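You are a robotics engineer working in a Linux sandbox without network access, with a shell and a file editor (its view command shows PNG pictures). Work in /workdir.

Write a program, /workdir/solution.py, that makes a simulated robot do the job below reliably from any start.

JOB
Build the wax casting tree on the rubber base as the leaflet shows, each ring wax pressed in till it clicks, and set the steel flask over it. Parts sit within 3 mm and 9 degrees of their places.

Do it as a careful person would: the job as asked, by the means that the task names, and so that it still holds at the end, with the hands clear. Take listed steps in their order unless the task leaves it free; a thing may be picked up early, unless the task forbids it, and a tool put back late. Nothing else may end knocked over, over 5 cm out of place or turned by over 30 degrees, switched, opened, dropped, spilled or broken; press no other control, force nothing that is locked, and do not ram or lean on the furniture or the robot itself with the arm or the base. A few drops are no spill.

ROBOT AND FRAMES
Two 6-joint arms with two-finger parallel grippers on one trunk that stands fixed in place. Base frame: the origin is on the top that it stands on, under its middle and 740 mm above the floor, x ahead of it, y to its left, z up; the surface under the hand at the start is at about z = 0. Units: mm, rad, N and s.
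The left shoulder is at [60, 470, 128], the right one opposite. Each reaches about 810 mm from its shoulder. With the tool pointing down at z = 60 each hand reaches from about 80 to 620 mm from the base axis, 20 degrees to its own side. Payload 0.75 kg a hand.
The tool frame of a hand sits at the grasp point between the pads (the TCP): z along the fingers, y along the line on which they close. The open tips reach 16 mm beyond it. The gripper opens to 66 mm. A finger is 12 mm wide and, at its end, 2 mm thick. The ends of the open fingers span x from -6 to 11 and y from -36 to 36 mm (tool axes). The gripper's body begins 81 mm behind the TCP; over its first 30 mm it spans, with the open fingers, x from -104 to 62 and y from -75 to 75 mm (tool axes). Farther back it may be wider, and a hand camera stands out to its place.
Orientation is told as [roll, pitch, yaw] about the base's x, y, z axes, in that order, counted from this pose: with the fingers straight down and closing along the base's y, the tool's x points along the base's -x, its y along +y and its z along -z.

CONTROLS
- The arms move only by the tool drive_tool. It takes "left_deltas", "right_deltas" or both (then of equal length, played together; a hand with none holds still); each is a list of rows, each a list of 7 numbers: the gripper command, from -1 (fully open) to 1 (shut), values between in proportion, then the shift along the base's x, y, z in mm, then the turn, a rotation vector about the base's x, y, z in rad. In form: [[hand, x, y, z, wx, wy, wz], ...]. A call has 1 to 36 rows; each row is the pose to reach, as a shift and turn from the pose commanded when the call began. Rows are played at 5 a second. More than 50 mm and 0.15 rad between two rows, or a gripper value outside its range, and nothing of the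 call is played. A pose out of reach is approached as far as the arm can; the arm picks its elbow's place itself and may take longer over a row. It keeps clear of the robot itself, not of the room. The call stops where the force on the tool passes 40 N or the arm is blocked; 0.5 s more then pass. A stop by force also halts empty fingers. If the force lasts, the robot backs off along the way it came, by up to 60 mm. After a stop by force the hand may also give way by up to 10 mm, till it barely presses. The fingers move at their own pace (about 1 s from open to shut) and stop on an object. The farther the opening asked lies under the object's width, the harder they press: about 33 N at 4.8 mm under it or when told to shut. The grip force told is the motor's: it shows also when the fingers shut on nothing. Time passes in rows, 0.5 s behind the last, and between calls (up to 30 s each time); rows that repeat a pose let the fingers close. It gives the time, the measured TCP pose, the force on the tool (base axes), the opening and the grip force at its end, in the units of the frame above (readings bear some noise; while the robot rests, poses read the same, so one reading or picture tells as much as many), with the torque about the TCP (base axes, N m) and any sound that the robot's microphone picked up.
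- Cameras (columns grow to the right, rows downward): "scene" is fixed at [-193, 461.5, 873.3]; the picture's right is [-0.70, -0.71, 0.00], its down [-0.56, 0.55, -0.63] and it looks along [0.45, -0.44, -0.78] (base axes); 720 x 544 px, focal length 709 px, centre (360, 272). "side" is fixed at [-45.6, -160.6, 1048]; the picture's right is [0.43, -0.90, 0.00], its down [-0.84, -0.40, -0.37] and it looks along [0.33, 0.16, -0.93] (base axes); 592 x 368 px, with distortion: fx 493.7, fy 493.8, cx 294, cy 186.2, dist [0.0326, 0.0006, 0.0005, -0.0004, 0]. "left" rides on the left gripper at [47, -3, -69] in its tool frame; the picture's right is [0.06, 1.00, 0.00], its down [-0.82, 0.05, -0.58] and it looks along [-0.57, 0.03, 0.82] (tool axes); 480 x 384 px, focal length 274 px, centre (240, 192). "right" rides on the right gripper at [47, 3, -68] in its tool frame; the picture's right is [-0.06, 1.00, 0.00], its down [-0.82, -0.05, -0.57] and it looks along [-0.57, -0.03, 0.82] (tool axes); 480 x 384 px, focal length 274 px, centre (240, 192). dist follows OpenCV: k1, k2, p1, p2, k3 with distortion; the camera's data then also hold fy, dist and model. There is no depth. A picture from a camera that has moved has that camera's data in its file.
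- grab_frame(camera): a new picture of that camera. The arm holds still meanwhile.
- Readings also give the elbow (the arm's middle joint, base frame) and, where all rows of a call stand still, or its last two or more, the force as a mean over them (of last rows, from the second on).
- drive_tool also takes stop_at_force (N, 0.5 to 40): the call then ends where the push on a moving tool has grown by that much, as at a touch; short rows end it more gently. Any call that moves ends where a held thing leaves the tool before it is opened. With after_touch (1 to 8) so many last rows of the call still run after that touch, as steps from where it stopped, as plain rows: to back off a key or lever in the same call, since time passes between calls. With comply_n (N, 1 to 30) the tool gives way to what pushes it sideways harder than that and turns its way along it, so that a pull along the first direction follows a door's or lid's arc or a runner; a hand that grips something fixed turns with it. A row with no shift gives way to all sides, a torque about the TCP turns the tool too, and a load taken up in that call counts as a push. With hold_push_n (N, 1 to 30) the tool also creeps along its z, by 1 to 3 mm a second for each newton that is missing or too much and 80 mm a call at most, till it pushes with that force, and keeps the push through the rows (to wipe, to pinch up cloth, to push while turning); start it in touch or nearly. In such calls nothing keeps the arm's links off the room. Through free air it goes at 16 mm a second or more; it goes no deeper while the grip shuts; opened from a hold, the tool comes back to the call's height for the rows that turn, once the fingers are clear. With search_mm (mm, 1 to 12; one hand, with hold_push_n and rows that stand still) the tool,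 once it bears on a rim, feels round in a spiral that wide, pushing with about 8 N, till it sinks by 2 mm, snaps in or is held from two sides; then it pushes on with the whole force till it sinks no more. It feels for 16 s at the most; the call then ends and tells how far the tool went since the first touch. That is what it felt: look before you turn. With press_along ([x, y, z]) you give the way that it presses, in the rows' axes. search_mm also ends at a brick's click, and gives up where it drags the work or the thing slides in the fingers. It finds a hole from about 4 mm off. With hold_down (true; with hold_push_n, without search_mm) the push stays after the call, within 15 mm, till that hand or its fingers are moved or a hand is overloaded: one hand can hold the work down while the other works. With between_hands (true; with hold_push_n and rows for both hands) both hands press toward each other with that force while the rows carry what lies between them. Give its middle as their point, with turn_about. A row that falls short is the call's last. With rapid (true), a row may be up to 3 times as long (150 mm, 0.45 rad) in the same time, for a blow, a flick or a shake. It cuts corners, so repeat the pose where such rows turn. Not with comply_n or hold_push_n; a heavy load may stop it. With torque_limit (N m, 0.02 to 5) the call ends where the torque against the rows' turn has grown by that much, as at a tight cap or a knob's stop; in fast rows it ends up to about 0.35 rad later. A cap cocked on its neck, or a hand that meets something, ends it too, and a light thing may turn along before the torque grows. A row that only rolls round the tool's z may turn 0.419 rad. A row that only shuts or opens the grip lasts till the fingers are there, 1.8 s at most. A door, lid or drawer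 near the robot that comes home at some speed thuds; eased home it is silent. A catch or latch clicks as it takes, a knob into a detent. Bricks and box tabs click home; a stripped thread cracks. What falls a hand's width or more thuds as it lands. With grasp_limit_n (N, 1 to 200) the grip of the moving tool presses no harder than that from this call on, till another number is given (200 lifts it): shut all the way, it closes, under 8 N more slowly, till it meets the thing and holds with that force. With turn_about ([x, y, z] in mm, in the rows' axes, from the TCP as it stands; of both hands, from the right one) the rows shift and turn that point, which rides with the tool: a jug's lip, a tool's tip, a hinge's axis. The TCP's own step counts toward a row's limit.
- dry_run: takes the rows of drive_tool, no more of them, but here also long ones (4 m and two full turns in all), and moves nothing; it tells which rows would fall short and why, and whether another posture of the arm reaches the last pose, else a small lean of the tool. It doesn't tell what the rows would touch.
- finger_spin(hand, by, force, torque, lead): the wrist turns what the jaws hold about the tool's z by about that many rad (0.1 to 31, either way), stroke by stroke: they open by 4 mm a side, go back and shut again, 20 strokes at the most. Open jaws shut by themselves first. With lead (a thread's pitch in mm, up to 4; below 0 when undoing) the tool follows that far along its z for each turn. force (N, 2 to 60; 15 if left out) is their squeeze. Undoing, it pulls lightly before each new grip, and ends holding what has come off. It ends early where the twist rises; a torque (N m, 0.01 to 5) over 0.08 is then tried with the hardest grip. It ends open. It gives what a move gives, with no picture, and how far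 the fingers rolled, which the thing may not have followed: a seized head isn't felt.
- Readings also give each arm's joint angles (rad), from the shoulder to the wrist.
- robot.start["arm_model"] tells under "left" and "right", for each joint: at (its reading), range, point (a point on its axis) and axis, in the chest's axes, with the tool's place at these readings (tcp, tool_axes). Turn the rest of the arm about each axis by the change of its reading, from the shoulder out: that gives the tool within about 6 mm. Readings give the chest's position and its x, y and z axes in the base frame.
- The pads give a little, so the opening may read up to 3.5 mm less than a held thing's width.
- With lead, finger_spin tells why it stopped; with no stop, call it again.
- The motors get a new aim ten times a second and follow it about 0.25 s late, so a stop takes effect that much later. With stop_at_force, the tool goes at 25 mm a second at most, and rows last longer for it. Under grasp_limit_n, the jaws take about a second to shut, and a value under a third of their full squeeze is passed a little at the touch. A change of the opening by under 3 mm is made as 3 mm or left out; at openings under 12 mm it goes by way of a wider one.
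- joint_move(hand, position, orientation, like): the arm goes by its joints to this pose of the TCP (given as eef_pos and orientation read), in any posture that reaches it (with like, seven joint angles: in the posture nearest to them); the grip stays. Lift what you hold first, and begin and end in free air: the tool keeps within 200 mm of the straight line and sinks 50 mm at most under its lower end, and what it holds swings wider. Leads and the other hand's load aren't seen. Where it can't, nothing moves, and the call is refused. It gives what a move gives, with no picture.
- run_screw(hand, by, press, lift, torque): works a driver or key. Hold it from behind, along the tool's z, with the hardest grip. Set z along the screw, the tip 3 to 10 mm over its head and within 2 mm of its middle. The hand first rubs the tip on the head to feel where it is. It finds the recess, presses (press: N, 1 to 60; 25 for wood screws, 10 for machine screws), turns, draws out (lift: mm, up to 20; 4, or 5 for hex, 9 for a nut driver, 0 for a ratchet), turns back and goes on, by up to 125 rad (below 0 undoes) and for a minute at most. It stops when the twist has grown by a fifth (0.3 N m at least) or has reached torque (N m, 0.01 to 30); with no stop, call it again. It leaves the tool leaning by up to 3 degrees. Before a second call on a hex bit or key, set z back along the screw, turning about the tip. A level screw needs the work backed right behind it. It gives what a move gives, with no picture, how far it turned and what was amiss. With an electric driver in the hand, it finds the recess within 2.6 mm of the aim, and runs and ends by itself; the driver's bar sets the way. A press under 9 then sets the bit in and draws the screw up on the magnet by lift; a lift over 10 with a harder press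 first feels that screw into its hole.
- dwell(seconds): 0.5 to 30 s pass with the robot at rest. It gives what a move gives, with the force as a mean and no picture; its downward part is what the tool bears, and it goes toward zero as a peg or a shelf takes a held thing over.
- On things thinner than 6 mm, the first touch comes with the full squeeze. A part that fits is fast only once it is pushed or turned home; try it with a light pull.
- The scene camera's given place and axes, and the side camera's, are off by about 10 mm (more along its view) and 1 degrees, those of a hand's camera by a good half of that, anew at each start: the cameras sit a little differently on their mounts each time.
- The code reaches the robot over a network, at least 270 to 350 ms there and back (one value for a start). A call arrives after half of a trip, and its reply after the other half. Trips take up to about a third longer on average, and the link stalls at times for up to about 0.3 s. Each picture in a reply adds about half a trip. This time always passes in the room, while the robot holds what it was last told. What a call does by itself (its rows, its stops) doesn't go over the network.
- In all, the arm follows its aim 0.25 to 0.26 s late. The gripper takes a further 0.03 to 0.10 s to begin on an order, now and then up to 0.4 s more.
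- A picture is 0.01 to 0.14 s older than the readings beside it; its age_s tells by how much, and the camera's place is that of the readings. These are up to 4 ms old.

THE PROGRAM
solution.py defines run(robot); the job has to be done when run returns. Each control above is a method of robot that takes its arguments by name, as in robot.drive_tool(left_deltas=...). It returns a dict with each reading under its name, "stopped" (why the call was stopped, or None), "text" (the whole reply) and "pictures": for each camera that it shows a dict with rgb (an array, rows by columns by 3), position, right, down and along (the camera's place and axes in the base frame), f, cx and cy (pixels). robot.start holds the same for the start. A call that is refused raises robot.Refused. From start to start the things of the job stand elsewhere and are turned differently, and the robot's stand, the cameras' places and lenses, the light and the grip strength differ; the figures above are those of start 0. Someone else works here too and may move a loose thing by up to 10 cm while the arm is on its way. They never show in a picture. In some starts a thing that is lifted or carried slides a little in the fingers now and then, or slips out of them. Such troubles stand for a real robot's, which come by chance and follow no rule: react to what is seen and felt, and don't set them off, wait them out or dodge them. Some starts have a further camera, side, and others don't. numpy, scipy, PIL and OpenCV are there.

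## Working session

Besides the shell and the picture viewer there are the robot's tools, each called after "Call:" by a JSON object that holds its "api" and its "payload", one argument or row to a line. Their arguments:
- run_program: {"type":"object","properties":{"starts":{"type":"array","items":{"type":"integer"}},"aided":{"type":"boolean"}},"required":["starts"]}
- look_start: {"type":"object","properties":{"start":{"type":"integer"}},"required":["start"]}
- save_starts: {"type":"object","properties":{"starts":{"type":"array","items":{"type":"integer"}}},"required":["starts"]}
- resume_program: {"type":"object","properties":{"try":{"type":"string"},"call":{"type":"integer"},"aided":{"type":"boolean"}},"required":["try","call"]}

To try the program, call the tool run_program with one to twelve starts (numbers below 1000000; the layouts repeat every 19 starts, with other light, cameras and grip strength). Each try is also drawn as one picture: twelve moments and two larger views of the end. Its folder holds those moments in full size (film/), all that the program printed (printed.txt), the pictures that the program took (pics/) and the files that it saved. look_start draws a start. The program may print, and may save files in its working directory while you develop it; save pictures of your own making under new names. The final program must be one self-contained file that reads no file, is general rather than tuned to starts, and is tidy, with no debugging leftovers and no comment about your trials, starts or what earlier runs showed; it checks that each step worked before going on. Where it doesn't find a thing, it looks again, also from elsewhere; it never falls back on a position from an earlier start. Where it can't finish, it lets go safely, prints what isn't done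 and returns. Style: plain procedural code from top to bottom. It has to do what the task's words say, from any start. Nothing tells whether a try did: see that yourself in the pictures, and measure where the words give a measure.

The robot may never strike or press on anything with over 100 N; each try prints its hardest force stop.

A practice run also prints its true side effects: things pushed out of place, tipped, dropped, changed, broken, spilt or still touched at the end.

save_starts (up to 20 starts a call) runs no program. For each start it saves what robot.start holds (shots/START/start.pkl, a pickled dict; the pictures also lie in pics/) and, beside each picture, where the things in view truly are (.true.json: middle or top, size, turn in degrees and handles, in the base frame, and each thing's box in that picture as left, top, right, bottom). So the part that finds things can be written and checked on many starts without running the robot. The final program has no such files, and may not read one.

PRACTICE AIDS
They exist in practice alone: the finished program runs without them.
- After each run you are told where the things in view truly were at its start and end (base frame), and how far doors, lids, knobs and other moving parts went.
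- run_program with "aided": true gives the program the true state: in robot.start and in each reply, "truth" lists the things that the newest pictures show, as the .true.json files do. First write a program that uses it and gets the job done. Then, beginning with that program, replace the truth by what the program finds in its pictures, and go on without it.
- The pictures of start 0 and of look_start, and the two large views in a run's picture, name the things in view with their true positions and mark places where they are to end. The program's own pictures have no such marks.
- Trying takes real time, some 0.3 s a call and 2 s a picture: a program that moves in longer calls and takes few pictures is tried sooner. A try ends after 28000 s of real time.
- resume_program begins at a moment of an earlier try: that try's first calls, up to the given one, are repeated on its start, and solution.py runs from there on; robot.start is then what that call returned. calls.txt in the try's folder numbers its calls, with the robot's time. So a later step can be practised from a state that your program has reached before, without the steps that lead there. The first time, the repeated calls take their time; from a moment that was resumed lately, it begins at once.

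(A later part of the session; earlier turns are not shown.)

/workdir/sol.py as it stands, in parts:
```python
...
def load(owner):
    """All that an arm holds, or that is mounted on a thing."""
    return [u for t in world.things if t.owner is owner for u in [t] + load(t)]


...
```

```bash
cd /workdir && cat src/p5.py src/p2.py; cat src/e2.py src/dev.py src/blue.py src/full.py src/resume.py
```

```text
# ---------------------------------------------------------------- keeping clear

# Gripper rail, camera, bracket and wrist in the hand's frame, as lowest and highest corner.
HAND_BOXES = np.array([[(-34, -75, -127), (26, 75, -96)], [(26, -25, -135), (59, 25, -79)],
                       [(-108, -30, -165), (-30, 30, -116)], [(-35, -40, -245), (35, 40, -127)]], float)


def other(arm):
    return world.arms[arm is world.arms[0]]


def cloud_of(things):
    return np.concatenate([apply(place(t), t.shape.cloud) for t in things])


def obstacles(arm):
    """Points on everything but what the arm holds, and on the other hand."""
    hand = np.concatenate([box(*corners.T.ravel())[::9, 0] for corners in HAND_BOXES])
    return np.r_[cloud_of(all_but(*world.astray, *load(arm)) + tree()), apply(other(arm).T, hand)]


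def outside(margins):
    return norm(np.maximum(margins, 0)) + np.minimum(margins.max(-1), 0)


def elbow_room(arm, hand):
    """How far the upper arm and the wrist stay inside the table's edge, beyond which a wall may stand."""
    q = joints(arm, hand @ inv(TIPS)) - arm.errors[:6]
    outward = max(arm.side * UPPER_ARM[2] * np.sin(q[1]) * np.sin(q[0]),
                  arm.side * (apply(hand, [-40, 0, -140]) - arm.shoulder)[1] + 30)
    return 90 - outward


def clearance(arm, hand, opening, points):
    """The room left around the fingers, and around the rest of the hand and the forearm."""
    origins = chain(arm, joints(arm, hand @ inv(TIPS)))[0]
    elbow, forearm = origins[2], origins[3] - origins[2]
    tall = points[points[:, 2] > origins[3, 2] - 110] - elbow
    body = norm(tall - np.outer(np.clip(tall @ forearm / FOREARM ** 2, 0, 1), forearm)).min(initial=99) - 45
    body = min(body, 10 + 4 * (elbow_room(arm, hand) - 10))
    local = apply(inv(hand), points)
    local = local[(abs(local - [-25, 0, -110]) < [125, 115, 160]).all(1)]
    for low, high in HAND_BOXES:
        body = min(body, outside(np.maximum(low - local, local - high)).min(initial=99),
                   hand[2, 3] + np.minimum(hand[2, :3] * low, hand[2, :3] * high).sum())
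    x, y, z = local.T
    y = abs(y) - opening / 2
    x0, x1, y0, y1 = (np.interp(-z, [-s[4] for s in FINGER], [s[k] for s in FINGER]) for k in range(4))
    margins = np.c_[np.maximum(x0 - x, x - x1), np.maximum(y0 - y, y - y1), np.maximum(z, -96 - z)]
    return outside(margins).min(initial=99), body


def raised(arm, hand, height, inward=0.):
    """The pose at another height, moved toward or away from the shoulder as far as the arm needs."""
    toward = np.r_[arm.shoulder[:2] - hand[:2, 3], 0]
    poses = [shift(*toward / norm(toward) * (inward + d) + (height - hand[2, 3]) * UP) @ hand
             for d in sorted(range(-160, 130, 5), key=abs)]
    return next((T for T in poses if joint_room(arm, T) > -.02 and elbow_room(arm, T) > 13), poses[0])


def route_room(arm, poses, points, near):
    """The room for the hand and its load, step by step on the way through these poses."""
    carried = apply(inv(arm.T), cloud_of(load(arm)))[::5] if load(arm) else np.zeros((1, 3))
    rooms = []
    for q in subdivide(np.array([joints_for(arm, T) for T in poses]), .09):
        hand = true_hand(arm, chain(arm, np.clip(q, JOINT_LOW, JOINT_HIGH))[2])
        cargo = apply(hand, carried)
        rooms.append(min(25, cargo[:, 2].min(), near.query(cargo, distance_upper_bound=25)[0].min(),
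                         *clearance(arm, hand, arm.opening, points)))
        if rooms[-1] < min(rooms[0], 0):
            break
    return rooms


def climb(arm, hand, height):
    return [hand] + [raised(arm, hand, z) for z in np.linspace(hand[2, 3], max(height, hand[2, 3]), 4)[1:]]


def travel(arm, goal):
    """Goes up, across as low as is safe, and down to the goal."""
    points, lowest = obstacles(arm), max(min(arm.T[2, 3], goal[2, 3]), 55)
    near, routes, safe = cKDTree(points), [], lowest
    if apart(arm.T, goal) > 80:  # high enough for loose things, wherever someone may have put them
        line = np.linspace(arm.T[:2, 3], goal[:2, 3])
        hanging = arm.T[2, 3] - cloud_of(load(arm))[:, 2].min() if load(arm) else 0
        safe = max([lowest] + [cloud_of([t])[:, 2].max() + hanging + 20 for t in world.things
                               if t.rest and norm(line - t.T[:2, 3]).min() < t.shape.radius + 170])
    heights = [*np.arange(safe, 330, 30), *np.arange(safe - 20, lowest, -30)]
    for inward, height in [(d, h) for d in (0, 60, -60, 140) for h in heights]:
        up, down = climb(arm, arm.T, height), climb(arm, goal, height)
        across = [up[-1], *[raised(arm, T, T[2, 3], inward) for T in (up[-1], down[-1]) if inward], down[-1]]
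        room = min(route_room(arm, across, points, near))
        for rooms in [route_room(arm, leg, points, near) for leg in (up, down) if room > 0]:
            if min(rooms) < min(rooms[0] - 3, 8):
                room = min(room, *rooms)
        routes.append((room, up + across + down[::-1]))
        if room > 21:
            break
    room, poses = max(routes, key=first)
    if room < 2:
        raise Trouble('there is no clear way for the arm')
    pin_aim(arm)
    poses = [T for T, before in zip(poses[1:-1], poses) if norm(diff(T, before)) > .01] + [goal]
    move(arm, [aim_for(arm, T) for T in poses], 30 if load(arm) else 42)


def steer(arm, goal, step=6., free=True):
    """Moves the hand straight to the goal, leading each joint by the lag that it has in that direction."""
    way = diff(goal, arm.T)
    count = int(max(norm(way[:3]) / step, norm(way[3:]) / .06)) + 1
    path = np.array([joints_for(arm, nudge(arm.T, way * k / count)) for k in range(count + 1)])
    if abs(np.diff(path, axis=0)).max() > .5:
        raise Trouble('the arm cannot follow a straight line there')
    rising = .5 + np.clip((path[-1] - path[0]) / .003, -.5, .5)
    share = np.array([1 - rising, rising])
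    move(arm, np.r_[path, path[-1:]] - (share * lags(arm, path[-1])).sum(0))
    if free:
        arm.lag += .35 * share * np.clip(joints(arm, arm.read) - path[-1], -.02, .02)


def settle_at(arm, goal, tolerance=1., tries=3, **how):
    for _ in range(tries):
        steer(arm, goal, **how)
        if norm(diff(arm.T, goal) * [1, 1, .6, 30, 30, 30]) < tolerance:
            break


def park(arm):
    if norm(arm.T[:3, 3] - view_pose(arm, *PARKED)[:3, 3]) > 40:
        travel(arm, view_pose(arm, *PARKED))


def visit(arm, goal):
    park(other(arm))
    travel(arm, goal)


# ---------------------------------------------------------------- pictures

HUES = dict(red=(-20, 10), orange=(10, 24), wood=(24, 39), yellow=(39, 60), green=(110, 165),
            blue=(205, 245), purple=(255, 305))


def colour_cast(rgb):
    pixels = rgb[::4, ::4].reshape(-1, 3).astype(float)
    grey = pixels[(pixels.min(1) > 60) & (np.ptp(pixels, axis=1) < .3 * pixels.max(1))]
    return np.median(grey / grey.mean(1, keepdims=True), 0) if len(grey) else np.ones(3)


def develop(pic):
    """Adds brightness, colour and a soft mask for each colour of thing to a picture."""
    image = (pic.rgb / pic.arm.cast).astype(np.float32)
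    ycc = cv2.cvtColor(image, cv2.COLOR_RGB2YCrCb)
    pic.luma, pic.chroma = ycc[..., 0].copy(), ycc[..., 1:].copy()
    hue, sat, value = cv2.split(cv2.cvtColor(cv2.GaussianBlur(image, (0, 0), .7), cv2.COLOR_RGB2HSV))
    hue = (hue + 30) % 360 - 30
    vivid = np.clip((sat * value - 4) / (value * .11 + 4) - .5, 0, 1)
    pic.masks = {name: vivid * ((hue > a) & (hue <= b)) for name, (a, b) in HUES.items()}
    pic.masks['black'] = (1 - vivid) * np.clip((88 - pic.luma) / 16, 0, 1)
    return pic


def project(pic, points):
    P = (points - pic.T[:3, 3]) @ pic.T[:3, :3]
    return P[..., :2] / np.maximum(P[..., 2:], 1) * pic.f + pic.centre


def ray(pic, pixel):
    return pic.T[:3, :3] @ np.r_[(pixel - pic.centre) / pic.f, 1]


def ground(pic, pixel, z):
    """The point at height z that a pixel shows."""
    way = ray(pic, pixel)
    return pic.T[:3, 3] + way * (z - pic.T[2, 3]) / min(way[2], -.05)


def in_view(pic, pixels, border=4):
    return ((pixels > border) & (pixels < np.array(pic.rgb.shape[1::-1]) - 1 - border)).all(-1)


def sample(image, pixels, mode=cv2.INTER_LINEAR):
    return cv2.remap(image, pixels.astype(np.float32), None, mode, borderMode=cv2.BORDER_REPLICATE)


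def fingers(pic):
    return [(SHAPES['finger'], pic.hand @ shift(y=pic.opening / 2), 'black'),
            (SHAPES['thumb'], pic.hand @ shift(y=-pic.opening / 2), 'black')]


def render(pic, items):
    """A picture of the (shape, pose, colour) items in which a pixel holds its item's number."""
    labels = np.zeros(pic.rgb.shape[:2], np.uint8)
    faces, numbers = [], []
    for k, (shape, T, _) in enumerate(items):
        eye = apply(inv(T), pic.T[:3, 3])
        quads = apply(T, shape.quads[(shape.normals * (shape.centres - eye)).sum(1) < 0])
        faces.append(quads[((quads - pic.T[:3, 3]) @ pic.T[:3, 2]).min(1) > 4])
        numbers += [k + 1] * len(faces[-1])
    faces = np.concatenate(faces)
    corners = (project(pic, faces) * 16).round().astype(np.int32)
    for k in np.argsort(-norm(faces.mean(1) - pic.T[:3, 3])):
        cv2.fillConvexPoly(labels, corners[k], numbers[k], 8, 4)
    return labels


def neighbours(pic, group):
    """The fingers, and the other things that may overlap the group in the picture."""
    def cone(thing):
        way = apply(place(thing), thing.shape.middle) - pic.T[:3, 3]
        return way / norm(way), np.arcsin(min(1, thing.shape.radius / norm(way)))
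    cones = [cone(t) for t in group]
    items = fingers(pic)
    for thing in all_but(*group):
        way, width = cone(thing)
        if thing.colour and any(way @ w > np.cos(width + a) for w, a in cones):
            items.append((thing.shape, place(thing), thing.colour))
    return items


def outline(pic, items, k, labels):
    """Points of item k's visible outline, with outward normals and lengths in the picture."""
    shape, T, colour = items[k]
    point, along, n1, n2 = shape.edges.swapaxes(0, 1)
    view = point - apply(inv(T), pic.T[:3, 3])
    side = (n1 * view).sum(1)
    top = (point[:, 2] > 119.9) & (colour == 'steel')
    rim = top & (norm(point[:, :2]) < 44)  # of the flask's rim, the inner edge shows best
    keep = (side * (n2 * view).sum(1) < 0) & ~top | rim
    keep[keep] = in_view(pic, project(pic, apply(T, point[keep])))
    points = apply(T, point[keep])
    if not keep.any():
        return points, np.zeros((0, 2)), np.zeros(0)
    pixels = project(pic, points)
    step = project(pic, apply(T, (point + along)[keep])) - pixels
    length = norm(step) + 1e-9
    normal = step[:, ::-1] * [1, -1] * (np.sign(side[keep]) / length)[:, None]
    seen = sample(labels, pixels[:, None] + normal[:, None] * np.array([[-.7], [2], [3.5]]), cv2.INTER_NEAREST)
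    alike = np.array([False] + [c == colour for _, _, c in items])
    good = (seen[:, 0] == k + 1) & (rim[keep] | ~alike[seen[:, 1:]].any(1))
    return points[good], normal[good], np.minimum(length[good], 6)


def find_edges(pic, colour, pixels, normal, reach):
    """Where along each normal this colour ends, and whether such an edge shows."""
    s = np.arange(-reach - 3, reach + 3.1, .5)
    lines = pixels[:, None] + normal[:, None] * s[:, None]
    luma = sample(pic.luma, lines)
    slope = luma[:, 8:-4] - luma[:, 4:-8]
    if colour == 'steel':
        slope, weight = abs(slope), .5
    elif colour == 'black':
        weight = .3 * np.clip((145 - luma[:, 2:-10]) / 45, 0, 1)
    else:
        mask = sample(pic.masks[colour], lines)
        chroma = sample(pic.chroma, lines) * (100 / (cv2.GaussianBlur(luma, (0, 1), 2.2) + 15))[..., None] ** .3
        slope = np.hypot(norm(chroma[:, 8:-4] - chroma[:, 4:-8]), .55 * slope)
        weight = np.maximum(mask[:, :-12], mask[:, 4:-8]) * (1 - .9 * mask[:, 11:-1])
    s = s[7:-7]
    a, b, c = slope[:, :-2], slope[:, 1:-1], slope[:, 2:]
    merit = (slope * weight)[:, 1:-1] * np.exp(-.5 * (s / reach) ** 2) * ((b >= a) & (b > c))
    best = np.arange(len(pixels)), merit.argmax(1)
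    offset = s[best[1]] + np.clip(.25 * (a - c)[best] / np.minimum((a - 2 * b + c)[best], -1e-6), -.5, .5)
    return pixels + normal * offset[:, None], merit[best] > 1.5


def slide_onto(pic, items, count, reach):
    """The picture shift that lays the first items best on their colours."""
    labels = render(pic, items)
    x, y, w, h = cv2.boundingRect(((labels > 0) & (labels <= count)).astype(np.uint8))
    if w == 0:
        return np.zeros(2)
    clear = render(pic, fingers(pic)) == 0
    grid = np.arange(-reach, reach + 1)
    merit = -.02 * (grid[:, None] ** 2 + grid ** 2)
    for colour in {c for _, _, c in items[:count]} - {'steel'}:
        own = np.isin(labels[y:y + h, x:x + w], [k + 1 for k in range(count) if items[k][2] == colour])
        mask = np.pad((pic.masks[colour] - .4) * clear, reach)[y:y + h + 2 * reach, x:x + w + 2 * reach]
        merit = merit + cv2.matchTemplate(mask, own.astype(np.float32), cv2.TM_CCORR)
    return np.array(cv2.minMaxLoc(merit)[3], float) - reach


def fit(pic, group, prior, slide=0, reaches=(6, 4, 2), anchor=None, start=None):
    """Fits things that move as one to a picture, giving a new pose of the first of them.

    prior tells how well the anchor (by default the present pose) is known.
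    The score is the share of the visible outline that lies on edges.
    """
    T = place(group[0])
    anchor = T if anchor is None else anchor
    members = [(t.shape, inv(T) @ place(t), t.colour) for t in group]
    others, T = neighbours(pic, group), T if start is None else start
    result, blur = Record(T=T, score=0., length=0., info=np.zeros((6, 6))), 0.
    if slide:
        middle = apply(T, group[0].shape.middle)
        pixel = project(pic, middle)
        moved = slide_onto(pic, [(s, T @ G, c) for s, G, c in members] + others, len(group), slide)
        J = (project(pic, middle + np.eye(3)) - pixel).T
        T = shift(*np.linalg.solve(J.T @ J + prior[:3, :3] * .01, J.T @ moved)) @ T
    for reach in reaches:
        items = [(s, T @ G, c) for s, G, c in members] + others
        labels = render(pic, items)
        rows = []
        for k, thing in enumerate(group):
            points, normal, length = outline(pic, items, k, labels)
            if len(points):
                rows.append((apply(inv(T), points), normal, length,
                             *find_edges(pic, thing.colour, project(pic, points), normal, reach)))
        if not rows:
            return result
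        local, normal, length, edge, found = (np.concatenate(column) for column in zip(*rows))
        for _ in range(4):
            points = apply(T, local)
            P = apply(inv(pic.T), points)
            miss = ((edge - project(pic, points)) * normal).sum(1)
            slope = (np.c_[normal, -(normal * P[:, :2]).sum(1) / P[:, 2]] * pic.f / P[:, 2:]) @ pic.T[:3, :3].T
            J = np.c_[slope, np.cross(points - T[:3, 3], slope)]
            weight = found * length / 8 / (1 + ((miss - blur) / (.3 + reach / 3)) ** 2) ** 2
            share = weight / (weight.sum() + 16)  # blur moves all edges in or out alike
            blur, gain = share @ miss, (J - share @ J).T * weight
            info = gain @ J
            T = nudge(T, np.linalg.solve(info + prior, gain @ miss - prior @ diff(T, anchor)))
        result = Record(T=T, score=length @ (found & (abs(miss) < 1.2)) / length.sum(), length=length.sum(), info=info)
    return result


def recognise(pic, colour, blob, slack):
    """The resting thing that best explains a blob of colour, or None."""
    pixel = np.argwhere(blob).mean(0)[::-1]
    guesses = []
    for kind in KINDS[colour]:
        for rest, (lie, period) in RESTS[kind].items():
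            shape, tried = SHAPES[kind], []
            for yaw in np.arange(0, period, PI / 10) if period else [0]:
                T = turn(z=yaw) @ lie
                middle = apply(T, shape.middle)
                T = shift(*(ground(pic, pixel, middle[2]) - middle)) @ T
                holders = [(t.shape, t.T, t.colour) for t in world.things
                           if rest == 'racked' and t.colour == 'wood' and apart(t.T, T) < t.shape.radius]
                drawn = cv2.findNonZero((render(pic, [(shape, T, colour)] + holders) == 1).astype(np.uint8))
                if drawn is None or not .3 < blob.sum() / len(drawn) < 2.5:
                    continue
                centre = drawn[:, 0].mean(0)
                moved = np.clip((drawn[:, 0] + pixel - centre).round().astype(int), 0, np.array(blob.shape[::-1]) - 1)
                common = blob[moved[:, 1], moved[:, 0]].sum()
                T = shift(*(ground(pic, pixel, middle[2]) - ground(pic, centre, middle[2]))) @ T
                tried.append((common / (len(drawn) + blob.sum() - common), new_thing(kind, colour, T, rest)))
            guesses += sorted(tried, key=lambda g: -g[0])[:3 if period > PI else 1]
    best = None
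    for overlap, thing in guesses:
        if overlap > max(.4, max(g[0] for g in guesses) - .2):
            thing.fit = fit(pic, [thing], trust([10, 10, slack, slack / 250, slack / 250, .3]), reaches=(6, 4, 3, 2))
            thing.T = thing.fit.T
            drawn = render(pic, [(thing.shape, thing.T, colour)] + neighbours(pic, [thing])) == 1
            thing.merit = (thing.fit.score + (drawn & blob).sum() / (drawn | blob).sum()) / 2
            if thing.merit > (best.merit if best else .62):
                best = thing
    return best


def detect(pic, colour, slack=2.):
    """The things of a colour that rest in full view, apart from the known ones."""
    known = [(t.shape, place(t), t.colour) for t in world.things if t.colour == colour or t.kind == 'leaflet']
    labels = render(pic, fingers(pic) + known)
    hidden = cv2.dilate(np.isin(labels, (1, 2)).astype(np.uint8), np.ones((5, 5))) > 0
    hidden[[0, -1]] = hidden[:, [0, -1]] = True
    taken = cv2.dilate((labels > 2).astype(np.uint8), np.ones((7, 7))) > 0
    mask = (pic.masks[colour] > .5).astype(np.uint8)
    mask = cv2.morphologyEx(mask, cv2.MORPH_OPEN if colour == 'black' else cv2.MORPH_CLOSE, np.ones((3, 3)))
    count, blobs, stats, centres = cv2.connectedComponentsWithStats(mask)
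    found = []
    for k in range(1, count):
        x, y, _ = ground(pic, centres[k], 5)
        if stats[k, 4] > 40 and -120 < x < 680 and abs(y) < 600 and norm([x, y, 0] - pic.T[:3, 3]) < 560:
            blob = blobs == k
            if hidden[blob].sum() < .3 * stats[k, 4] ** .5 and taken[blob].mean() < .5:
                found.append(recognise(pic, colour, blob, slack))
    return [thing for thing in found if thing]


def run(robot):
    resume(robot,FOLDER,CALL)
    arm=[a for a in world.arms if load(a)][0];thing=load(arm)[0];parent=part('runner','orange')
    socket=[s for s in SOCKETS if not any(np.array_equal(t.seat[:2,3],s) for t in load(parent))][0]
    seat=shift(*socket,12+COLLAR)
    entry=lambda:mouth('blue',parent,seat)[1]
    seat=fit_seat(arm,thing,parent,seat,33)
    out=world.base.T[:3,:3]@np.r_[socket,0]/BRANCH;tan=np.cross(UP,out);R=np.c_[out,tan,UP]
    visit(arm,shift(z=30)@entry()@inv(thing.T));watch(arm,parent,25)
    rng=np.random.default_rng(1);tip=lambda:apply(place(thing),-STEM_TIP*UP)
    def state():
        watch(arm,parent);P=place(parent)
        return np.degrees(P[:3,2]@out),apply(inv(P),tip())[2]-12
    for k in range(36):
        seat=fit_seat(arm,thing,parent,seat)
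        settle_at(arm,shift(z=12)@entry()@inv(thing.T),2.5);watch(arm,parent,12)
        E=entry();G=inv(thing.T);M=apply(E,-STEM_TIP*UP);o=R@[rng.uniform(-2.2,.9),rng.uniform(-1.3,1.3),0]
        at=lambda:R.T@(apply(arm.T@inv(G),-STEM_TIP*UP)-M)
        settle_at(arm,shift(*o+3.5*UP)@E@G,.9,3);a=at()
        sink(arm,shift(*o-3.3*UP)@E@G);b=at();c=a+(b-a)*(a[2]+1)/(a[2]-b[2])
        t,z=state();s=f'{c[0]:5.1f} {c[1]:5.1f} | {b[0]:.1f} {b[2]:.1f} t{t:.0f} z{z:.1f}'
        if t>3.5:
            o=o-1.3*out;steer(arm,shift(*o-3.3*UP)@E@G,1,free=False);b=at();t,z=state();s+=f' | in {b[0]:.1f} {b[2]:.1f} t{t:.0f} z{z:.1f}'
        if t<3.5:
            sink(arm,shift(*o-5.3*UP)@E@G);b=at();t,z=state();s+=f' | on {b[0]:.1f} {b[2]:.1f} t{t:.0f} z{z:.1f}'
        print(world.robot.n,s);lift(arm,10)
import pickle as _pk, time as _tm, os as _os, sys as _sys, glob as _gl
np.set_printoptions(precision=2,suppress=True,linewidth=220)
_sys.path.insert(0,'/workdir');DEG=np.r_[1,1,1,57.3,57.3,57.3]
class _Dev:
    def __init__(s,robot,n=0):
        s.r=robot;s.n=n;s.Refused=robot.Refused;s.start=robot.start;s.truth={};s.t0=_tm.time();s.time=0
        s.f=open('log.txt','w',buffering=1);s.c=open('replies.txt','w',buffering=1);s.note(robot.start)
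    def note(s,rep):
        for t in rep.get('truth') or []: s.truth.setdefault(t['name'],[])
        if rep.get('truth'): s.last_truth=rep['truth']
    def __getattr__(s,name):
        fn=getattr(s.r,name)
        def call(**kw):
            s.n+=1;rep=fn(**kw);s.note(rep);s.time=rep.get('time',s.time)
            if name!='grab_frame':
                h=kw.get('hand') or ('left' if 'left_deltas' in kw else 'right')
                skip=('left_','right_','left joints','right joints','chest','time','pictures','text','truth','stops so')
                extra={k:v for k,v in rep.items() if not k.startswith(skip) and v}
                opt={k:(len(v) if 'deltas' in k else v) for k,v in kw.items() if k not in('position','orientation','like','hand')}
                s.c.write(f"#{s.n} t{rep.get('time')} {name[:5]} {opt} {rep.get(h+'_eef_pos')} F{rep.get(h+'_ft_force')} o{rep.get(h+'_opening')} g{rep.get(h+'_finger_force')} {extra or ''}\n")
            return rep
        return call
def log(*a):
    if world.robot is not None and isinstance(world.robot,_Dev): print(f'#{world.robot.n}',*a,file=world.robot.f)
    else: print(*a)
def _strip():
    for t in world.things: t.shape=None
    s=_pk.dumps({k:v for k,v in vars(world).items() if k!='robot'})
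    for t in world.things: t.shape=SHAPES[t.kind]
    return s
def _unstrip(s):
    vars(world).update(_pk.loads(s))
    if not isinstance(world.astray,list): world.astray=[]
    for t in world.things: t.shape=SHAPES[t.kind];vars(t).setdefault('seat',None);vars(t).setdefault('clicked',False)
    for a in world.arms: vars(a).setdefault('lag',USUAL_LAG.copy());a.owner=None
def checkpoint(tag=''):
    open(f'ck_{world.robot.n}.pkl','wb').write(_strip());log('CHECKPOINT',tag,f'real {_tm.time()-world.robot.t0:.0f}s sim {world.robot.time:.0f}s')
def resume(robot,folder,n):
    _unstrip(open(f'/workdir/runs/{folder}/ck_{n}.pkl','rb').read());sp=part('spacer','red')
    if sp.owner is not None and sp.owner is world.base: sp.owner=part('rod','red');sp.T=sp.seat=shift(z=28)
    world.robot=_Dev(robot,n)
_look=look
def look(arm):
    pic=_look(arm);pic.n=world.robot.n
    _os.makedirs('v',exist_ok=True)
    _pk.dump((arm.name,{k:v for k,v in vars(pic).items() if k not in('arm','luma','chroma','masks','rgb')},cv2.imencode('.png',pic.rgb)[1],_strip(),getattr(world.robot,'__dict__',{}).get('last_truth')),open(f'v/{pic.n}.pkl','wb'))
    return pic
def load_pic(folder,n):
    name,d,png,w,truth=_pk.load(open(f'/workdir/runs/{folder}/v/{n}.pkl','rb'));_unstrip(w)
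    return develop(Record(arm=[a for a in world.arms if a.name==name][0],rgb=cv2.imdecode(png,1),truth=truth,**d))
def find(kind,colour=None): return [t for t in world.things if t.kind==kind and colour in(None,t.colour) and t.owner is None]
def tru(word):
    return [(t['centre'],t.get('yaw'),t.get('tilt')) for t in world.robot.last_truth if word in t['name']]
_run=run;_mount=mount
class _Stop(Exception): pass
def mount(kind,*a):
    if kind=='spacer': raise _Stop
    return _mount(kind,*a)
def run(robot):
    try: _run(_Dev(robot))
    except _Stop: checkpoint('blue done')
_run=run
def run(robot):
    _run(_Dev(robot))

class _Stop(Exception): pass
_ck=checkpoint
def checkpoint(tag=''):
    _ck(tag)
    if world.robot.n>=538+1000000: raise _Stop
def survey(): pass
def recover(): raise _Stop
_run=run
def run(robot):
    resume(robot,'028_start0',538)
    try: _run(world.robot)
    except _Stop: pass
```

```bash
cd /workdir && ls runs | tail -12 && cat runs/042*/printed.txt && cat src/p4.py | head -5; cat lg.sh; cat t28.py; cat pla.sh; cat ed.py
```

```text
040_start33
040_start34
040_start36
041_start25
041_start28
041_start3
041_start30
041_start31
041_start33
041_start35
041_start36
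042_start28
270  -0.6   1.0 | -0.9 -3.7 t3 z-2.6 | on -1.2 -5.8 t3 z-4.8
279  -1.7   1.8 | -1.7 -3.4 t3 z-2.9 | on -1.8 -5.2 t1 z-5.3
287  -1.2   0.1 | -0.8 -3.7 t3 z-3.4 | on -0.7 -6.0 t2 z-5.6
299   0.7  -0.1 | 0.8 -3.2 t5 z-2.0 | in -1.2 -2.7 t1 z-2.7 | on -1.2 -4.3 t2 z-4.1
309  -0.4  -0.6 | -0.5 -3.3 t4 z-2.4 | in -1.6 -3.5 t2 z-3.2 | on -1.7 -4.9 t1 z-4.9
319   0.1   0.1 | 0.1 -4.0 t5 z-2.6 | in -1.3 -3.6 t2 z-3.0 | on -1.9 -5.6 t2 z-5.3
331  -0.8  -0.2 | -0.5 -3.8 t4 z-3.0 | in -1.9 -3.7 t1 z-3.7 | on -3.0 -4.5 t1 z-4.8
340  -1.1  -0.2 | -0.7 -4.1 t3 z-3.4 | on -0.8 -6.5 t2 z-6.0
349  -1.9  -0.8 | -2.1 -4.2 t1 z-4.5 | on -1.6 -5.1 t1 z-5.4
357  -2.0  -1.1 | -2.1 -3.0 t1 z-3.3 | on -1.3 -5.8 t2 z-5.8
367   0.1  -0.6 | 0.4 -3.5 t4 z-2.3 | in -1.5 -3.4 t1 z-3.2 | on -1.2 -5.1 t3 z-4.8
378  -0.0   0.8 | 0.0 -3.1 t4 z-2.2 | in -1.6 -2.9 t1 z-3.4 | on 0.6 -7.1 t4 z-6.4
388   1.0   0.5 | 1.0 -2.6 t4 z-1.6 | in -1.1 -1.6 t1 z-1.8 | on -0.9 -4.4 t5 z-3.3
399  -0.6  -1.4 | -0.3 -4.1 t4 z-2.9 | in -2.0 -3.3 t1 z-3.1 | on -1.6 -5.6 t1 z-5.6
407  -1.7   0.9 | -1.8 -3.8 t1 z-4.2 | on -2.0 -6.1 t1 z-6.3
417  -0.7  -0.7 | -0.4 -3.9 t5 z-3.0 | in -2.2 -3.6 t1 z-3.7 | on -1.3 -6.0 t2 z-5.9
427  -0.1   0.3 | 0.0 -3.8 t4 z-3.1 | in -1.8 -3.2 t1 z-3.6 | on -1.4 -6.1 t2 z-6.2
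437  -0.0   0.8 | -0.2 -4.3 t5 z-2.7 | in -2.1 -3.4 t1 z-3.2 | on -1.1 -6.8 t2 z-5.8
445  -1.9  -0.3 | -2.1 -4.9 t1 z-5.2 | on -2.1 -6.1 t1 z-6.2
455  -0.9  -1.6 | -1.0 -3.5 t4 z-3.6 | in -2.5 -3.3 t1 z-4.5 | on -2.8 -5.0 t1 z-6.1
467  -1.0   0.0 | -0.9 -4.6 t5 z-3.5 | in -2.4 -2.8 t1 z-3.0 | on -1.9 -5.1 t1 z-5.4
478  -0.0  -1.2 | 0.0 -3.9 t4 z-3.0 | in -1.1 -3.4 t1 z-3.3 | on -0.5 -6.3 t4 z-5.8
488   0.4  -0.0 | 0.3 -3.3 t5 z-2.2 | in -1.1 -3.1 t2 z-2.8 | on -1.1 -5.7 t1 z-5.7
500  -0.8   0.7 | -0.3 -4.7 t6 z-3.3 | in -3.6 -1.4 t1 z-1.6 | on -2.1 -5.9 t1 z-6.1
509  -2.1   0.6 | -2.5 -3.9 t1 z-4.0 | on -1.4 -6.1 t1 z-6.0
521   0.4   1.0 | 0.7 -3.4 t6 z-2.2 | in -1.9 -4.1 t1 z-4.5 | on -1.0 -5.3 t2 z-5.4
531  -1.3   0.8 | -0.9 -3.8 t4 z-3.1 | in -2.6 -4.2 t0 z-4.5 | on -2.8 -5.5 t1 z-5.8
539  -1.3  -1.5 | -1.4 -4.0 t1 z-4.2 | on -1.8 -5.6 t1 z-5.6
549   1.2   0.6 | 1.5 -3.4 t5 z-1.8 | in -0.8 -3.2 t4 z-2.1
559   0.7   0.1 | 0.7 -3.4 t5 z-1.8 | in -2.1 -2.7 t1 z-2.9 | on -1.0 -5.0 t5 z-3.7
567  -2.2  -1.7 | -2.7 -3.3 t1 z-3.8 | on -1.5 -5.7 t2 z-5.4
577  -0.3  -0.2 | -0.1 -3.9 t4 z-2.8 | in -2.5 -2.2 t1 z-2.1 | on 0.2 -6.7 t5 z-5.6
585   0.4  -1.0 | 0.2 -3.6 t5 z-2.3 | in -0.6 -3.9 t5 z-2.7
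593  -1.9  -0.5 | -1.9 -3.7 t1 z-3.9 | on -1.2 -5.4 t2 z-5.2
604   0.2   2.0 | 0.2 -3.2 t6 z-1.5 | in -1.5 -2.3 t2 z-2.3 | on -0.2 -5.2 t3 z-4.5
612  -1.5  -0.3 | -1.5 -3.7 t1 z-4.0 | on -1.9 -5.0 t1 z-5.0
# ---------------------------------------------------------------- survey

# Views of the table: bearing from the shoulder toward the table's middle, distance from
# the shoulder, height, and the hand's swivel, backward lean and sideways lean.
VIEWS = [(.2, 350, 250, 0, .15, 0), (.6, 400, 240, -.6, .3, -.15), (1., 430, 225, 0, .15, 0),
# lg.sh run [from call] [to call] [all]
d=$(ls -d /workdir/runs/*$1* | tail -1)
awk -v a=${2:-0} -v b=${3:-99999} '{n=substr($1,2)+0} n>=a&&n<=b' $d/log.txt | { if [ -z "$4" ]; then grep -Ev "refit [a-z]+ (0\.[7-9]|1\.)|refit rod 0\.[4-9]|held [a-z]+ (0\.[7-9]|1\.)"; else cat; fi; } | sed 's/  */ /g; s/\[ /[/g' | cut -c1-140
import pickle,numpy as np,sys
np.set_printoptions(precision=1,suppress=True,linewidth=200)
O=sum((pickle.load(open(f,'rb')) for f in ('/tmp/p1.pkl','/tmp/p2.pkl')),[])
B=[o for o in O if o[2]=='b']
for a,b in zip((-3,-.6,-.3,0,.3,.6,1),(-.6,-.3,0,.3,.6,1,4)):
    s=[o for o in B if a<o[5][0]<=b];print(a,b,len(s),'deep',sum(o[8][2]<-4.5 for o in s),'tilt<4',sum(o[7]<4 for o in s),'median tilt %.1f'%np.median([o[7] for o in s]))
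for o in B:
    if o[0][:3]=='041': print(o[0][3:],o[1],'%.0f'%o[3],'cam',o[4],'aim',o[5],'end',o[6],'tilt %.0f'%o[7],'rel',o[8],'%.2f'%o[9])
export OMP_NUM_THREADS=1 OPENBLAS_NUM_THREADS=1; (python3 pl.py 0 1 2 3 4 5 6 7 8 9 > /tmp/a.txt 2>&1 &  python3 pl.py 10 11 12 13 14 15 16 17 18 > /tmp/b.txt 2>&1; wait); cat /tmp/a.txt /tmp/b.txt
def sub(f,a,b):
    f=f if '/' in f or '.' in f else f'/workdir/src/{f}.py'
    s=open(f).read(); assert s.count(a)==1,(f,a,s.count(a)); open(f,'w').write(s.replace(a,b))
def redef(f,name,text):
    import re
    f=f'/workdir/src/{f}.py'; s=open(f).read()
    m=re.search(r'^def '+name+r'\(.*?(?=^\S|\Z)(?<=\n\n\n)',s,re.S|re.M) or re.search(r'^def '+name+r'\(.*\Z',s,re.S|re.M)
    assert m,name
    open(f,'w').write(s[:m.start()]+(text.strip('\n')+'\n\n\n' if text.strip() else '')+s[m.end():])
```

```bash
cd /workdir && cat t27.py; python3 - <<'E'
import pickle,numpy as np
np.set_printoptions(precision=1,suppress=True,linewidth=200)
O=sum((pickle.load(open(f,'rb')) for f in ('/tmp/p1.pkl','/tmp/p2.pkl')),[])
for o in O:
    if o[2]=='g': print(o[0][1:].replace('_start','.'),o[1],o[5],o[6],'t%.0f'%o[7],o[8],'%.2f'%o[9])
E
```

```text
import pickle,numpy as np,cv2,sys
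O=sum((pickle.load(open(f,'rb')) for f in sys.argv[1:]),[])
im=np.full((500,1500,3),255,np.uint8)
for i,(name,sel) in enumerate((('blue 039/040',lambda o:o[2]=='b' and o[0]<'041'),('blue 041+',lambda o:o[2]=='b' and o[0]>='041'),('green',lambda o:o[2]=='g'))):
    c=np.array([250+500*i,250])
    for r in (1,2,3): cv2.circle(im,c,70*r,(220,)*3)
    cv2.line(im,c-[240,0],c+[240,0],(200,)*3);cv2.line(im,c-[0,240],c+[0,240],(200,)*3);cv2.putText(im,name+' (right = outward)',(c[0]-240,15),0,.5,(0,0,0))
    for o in filter(sel,O):
        ok=o[8][2]<-4 and o[7]<5
        cv2.circle(im,(c+70*np.clip(o[5],-3.4,3.4)).astype(int),5,(0,160,0) if ok else (0,0,230),-1 if o[3]>12 else 2)
cv2.imwrite('pics/m.png',im)
3921 470 [0.3 0.5] [-0.1  0.1 -6.6] t5 [-0.7 -0.7 -5. ] 0.94
3921 501 [-0.1 -0.7] [-0.7 -0.5 -5.6] t6 [-1.1 -0.4 -4.1] 0.97
3921 541 [ 0.9 -0.1] [ 0.7 -0.5 -7.1] t1 [ 0.   1.3 -7.1] 0.97
3921 590 [-0.  -0.4] [ 0.8 -0.2 -6.6] t1 [ 0.1 -1.4 -6.3] 0.97
3921 639 [0.1 0.2] [ 0.5 -0.8 -6.5] t2 [-0.5 -0.2 -6.2] 0.94
3924 362 [-0.4  0.5] [ 1.  -0.  -7.9] t2 [ 1.6  0.7 -7.8] 0.92
3924 389 [0.5 0.1] [ 2.   0.3 -1.9] t-0 [ 2.   0.6 -2.9] 0.96
3924 391 [0.5 0.2] [ 0.5  0.2 -9.7] t2 [ 0.5  1.4 -9.2] 0.96
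3924 461 [0.2 0.4] [ 0.1 -0.  -6.8] t-0 [-0.  -1.2 -6.7] 0.95
3924 505 [ 0.3 -0.9] [-0.1 -1.5 -8. ] t2 [-1.  -0.7 -8.3] 0.95
3927 424 [0.4 0. ] [ 1.5 -0.2 -6.8] t3 [ 1.6 -0.3 -6.4] 0.96
3927 469 [0.3 0.1] [ 0.3  0.2 -5.8] t-1 [ 0.5  1.  -6.1] 0.98
3927 521 [-0.9 -0.8] [ 1.  -0.6 -5.4] t3 [-0.2 -0.6 -5.1] 0.96
3927 570 [-1.   0.2] [-0.9 -0.4 -6.2] t1 [-1.3  0.  -6.4] 0.96
3935 562 [0.2 0.6] [ 0.6  0.5 -5.5] t2 [ 1.2  0.3 -5. ] 0.90
3935 605 [0.7 0.4] [-0.8  0.3 -3.9] t-0 [-0.8  0.4 -4. ] 0.95
3935 607 [ 0. -0.] [ 0.  -0.  -7.3] t1 [-0.2  0.6 -7.1] 0.96
3935 653 [ 0.  -0.2] [-0.4 -0.5 -6.7] t-1 [-0.4 -1.2 -7. ] 1.00
3935 702 [-0.5  0.1] [-0.3  0.8 -6.8] t0 [-0.4 -0.  -6.2] 0.98
3936 659 [-0.3  0. ] [ 0.2 -0.8 -6. ] t3 [ 0.7 -0.4 -4.5] 0.97
3936 661 [1.4 0.2] [ 1.4  0.2 -8.7] t4 [ 2.1 -0.3 -8.4] 0.97
3936 713 [-0.3  0.4] [-0.4  0.2 -6.2] t0 [-0.2  0.8 -6.5] 0.91
3936 760 [-0.4 -0.5] [ 0.9  0.2 -6. ] t1 [ 0.9 -0.4 -5.6] 0.97
3936 817 [ 0.5 -0.1] [ 0.2 -0.4 -5.2] t2 [-0.2 -0.1 -4.7] 0.95
3936 819 [ 0.1 -0.1] [ 0.1 -0.1 -8. ] t2 [-0.4  0.  -7.8] 0.97
3937 381 [ 0.2 -0. ] [ 1.1 -0.4 -7.1] t2 [ 1.6 -0.1 -6.7] 0.96
3937 428 [0.  0.1] [ 0.3  0.3 -6.6] t0 [ 0.6  1.3 -6.4] 1.00
3937 476 [-0.4 -0.6] [ 0.  -0.  -6.1] t-0 [-0.3 -1.1 -5.7] 0.99
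3937 528 [0.1 0. ] [ 0.1  1.5 -7. ] t0 [-0.7  0.2 -7.1] 0.97
4026 414 [ 0.2 -0.1] [ 0.3 -0.3 -5.4] t1 [ 0.9 -0.2 -4.9] 0.94
4026 438 [-0.1  0.3] [-0.1  0.  -8.1] t0 [-0.1  0.9 -8. ] 0.89
4026 467 [-0.4 -0.6] [-0.8 -0.9 -7.2] t-1 [ 0.4 -1.7 -7.5] 0.95
4026 517 [ 0.4 -0.2] [ 0.4  0.  -6.8] t0 [-1.1 -0.3 -6.4] 0.93
4029 383 [0.2 0.3] [ 0.3  1.5 -6.5] t1 [ 1.3  0.8 -5.9] 0.92
4029 412 [0.4 0. ] [ 1.3  0.6 -6.4] t-1 [ 0.3  0.9 -6.8] 0.97
4029 464 [0.  0.1] [-0.3 -0.4 -6.4] t1 [-0.7 -1.1 -6.6] 0.96
4029 512 [0.1 0.9] [-0.2  0.7 -6. ] t0 [-0.9  0.4 -5.2] 0.90
4032 430 [ 0.7 -0.2] [ 0.3 -0.1 -5. ] t4 [ 0.7 -1.  -4.5] 0.86
4032 439 [ 0.4 -0.5] [ 1.5 -0.7 -5.6] t4 [ 1.6 -0.4 -4.8] 0.87
4032 488 [-0.8  0.2] [ 1.5  0.6 -5.3] t2 [ 0.1  1.  -4.4] 0.90
4032 498 [-0.   0.2] [ 0.1  0.3 -7.7] t2 [-0.6  0.8 -6.9] 0.93
4032 548 [0.9 0.2] [-0.1 -0.4 -6.1] t-1 [ 0.6 -1.4 -6.5] 0.87
4032 593 [ 0.  -0.1] [ 0.1 -1.  -6.5] t0 [-0.8 -0.5 -6.3] 0.96
4034 446 [-0.1 -0.2] [ 1.9  0.1 -5. ] t9 [-1.8 -0.5 -2.4] 0.95
4034 454 [-0.  -0.1] [-0.  -0.  -6.9] t1 [ 1.1 -0.3 -6.6] 0.92
4034 478 [ 0.2 -0.1] [ 0.3 -0.3 -6.6] t1 [-0.3  0.6 -5.7] 0.95
4034 522 [-0.5 -0.3] [-0.4  0.2 -7.4] t1 [-0.5 -0.7 -7.3] 0.97
4034 569 [ 0.3 -0.8] [ 0.2 -0.2 -7.4] t0 [-0.4  0.2 -7.4] 0.97
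```

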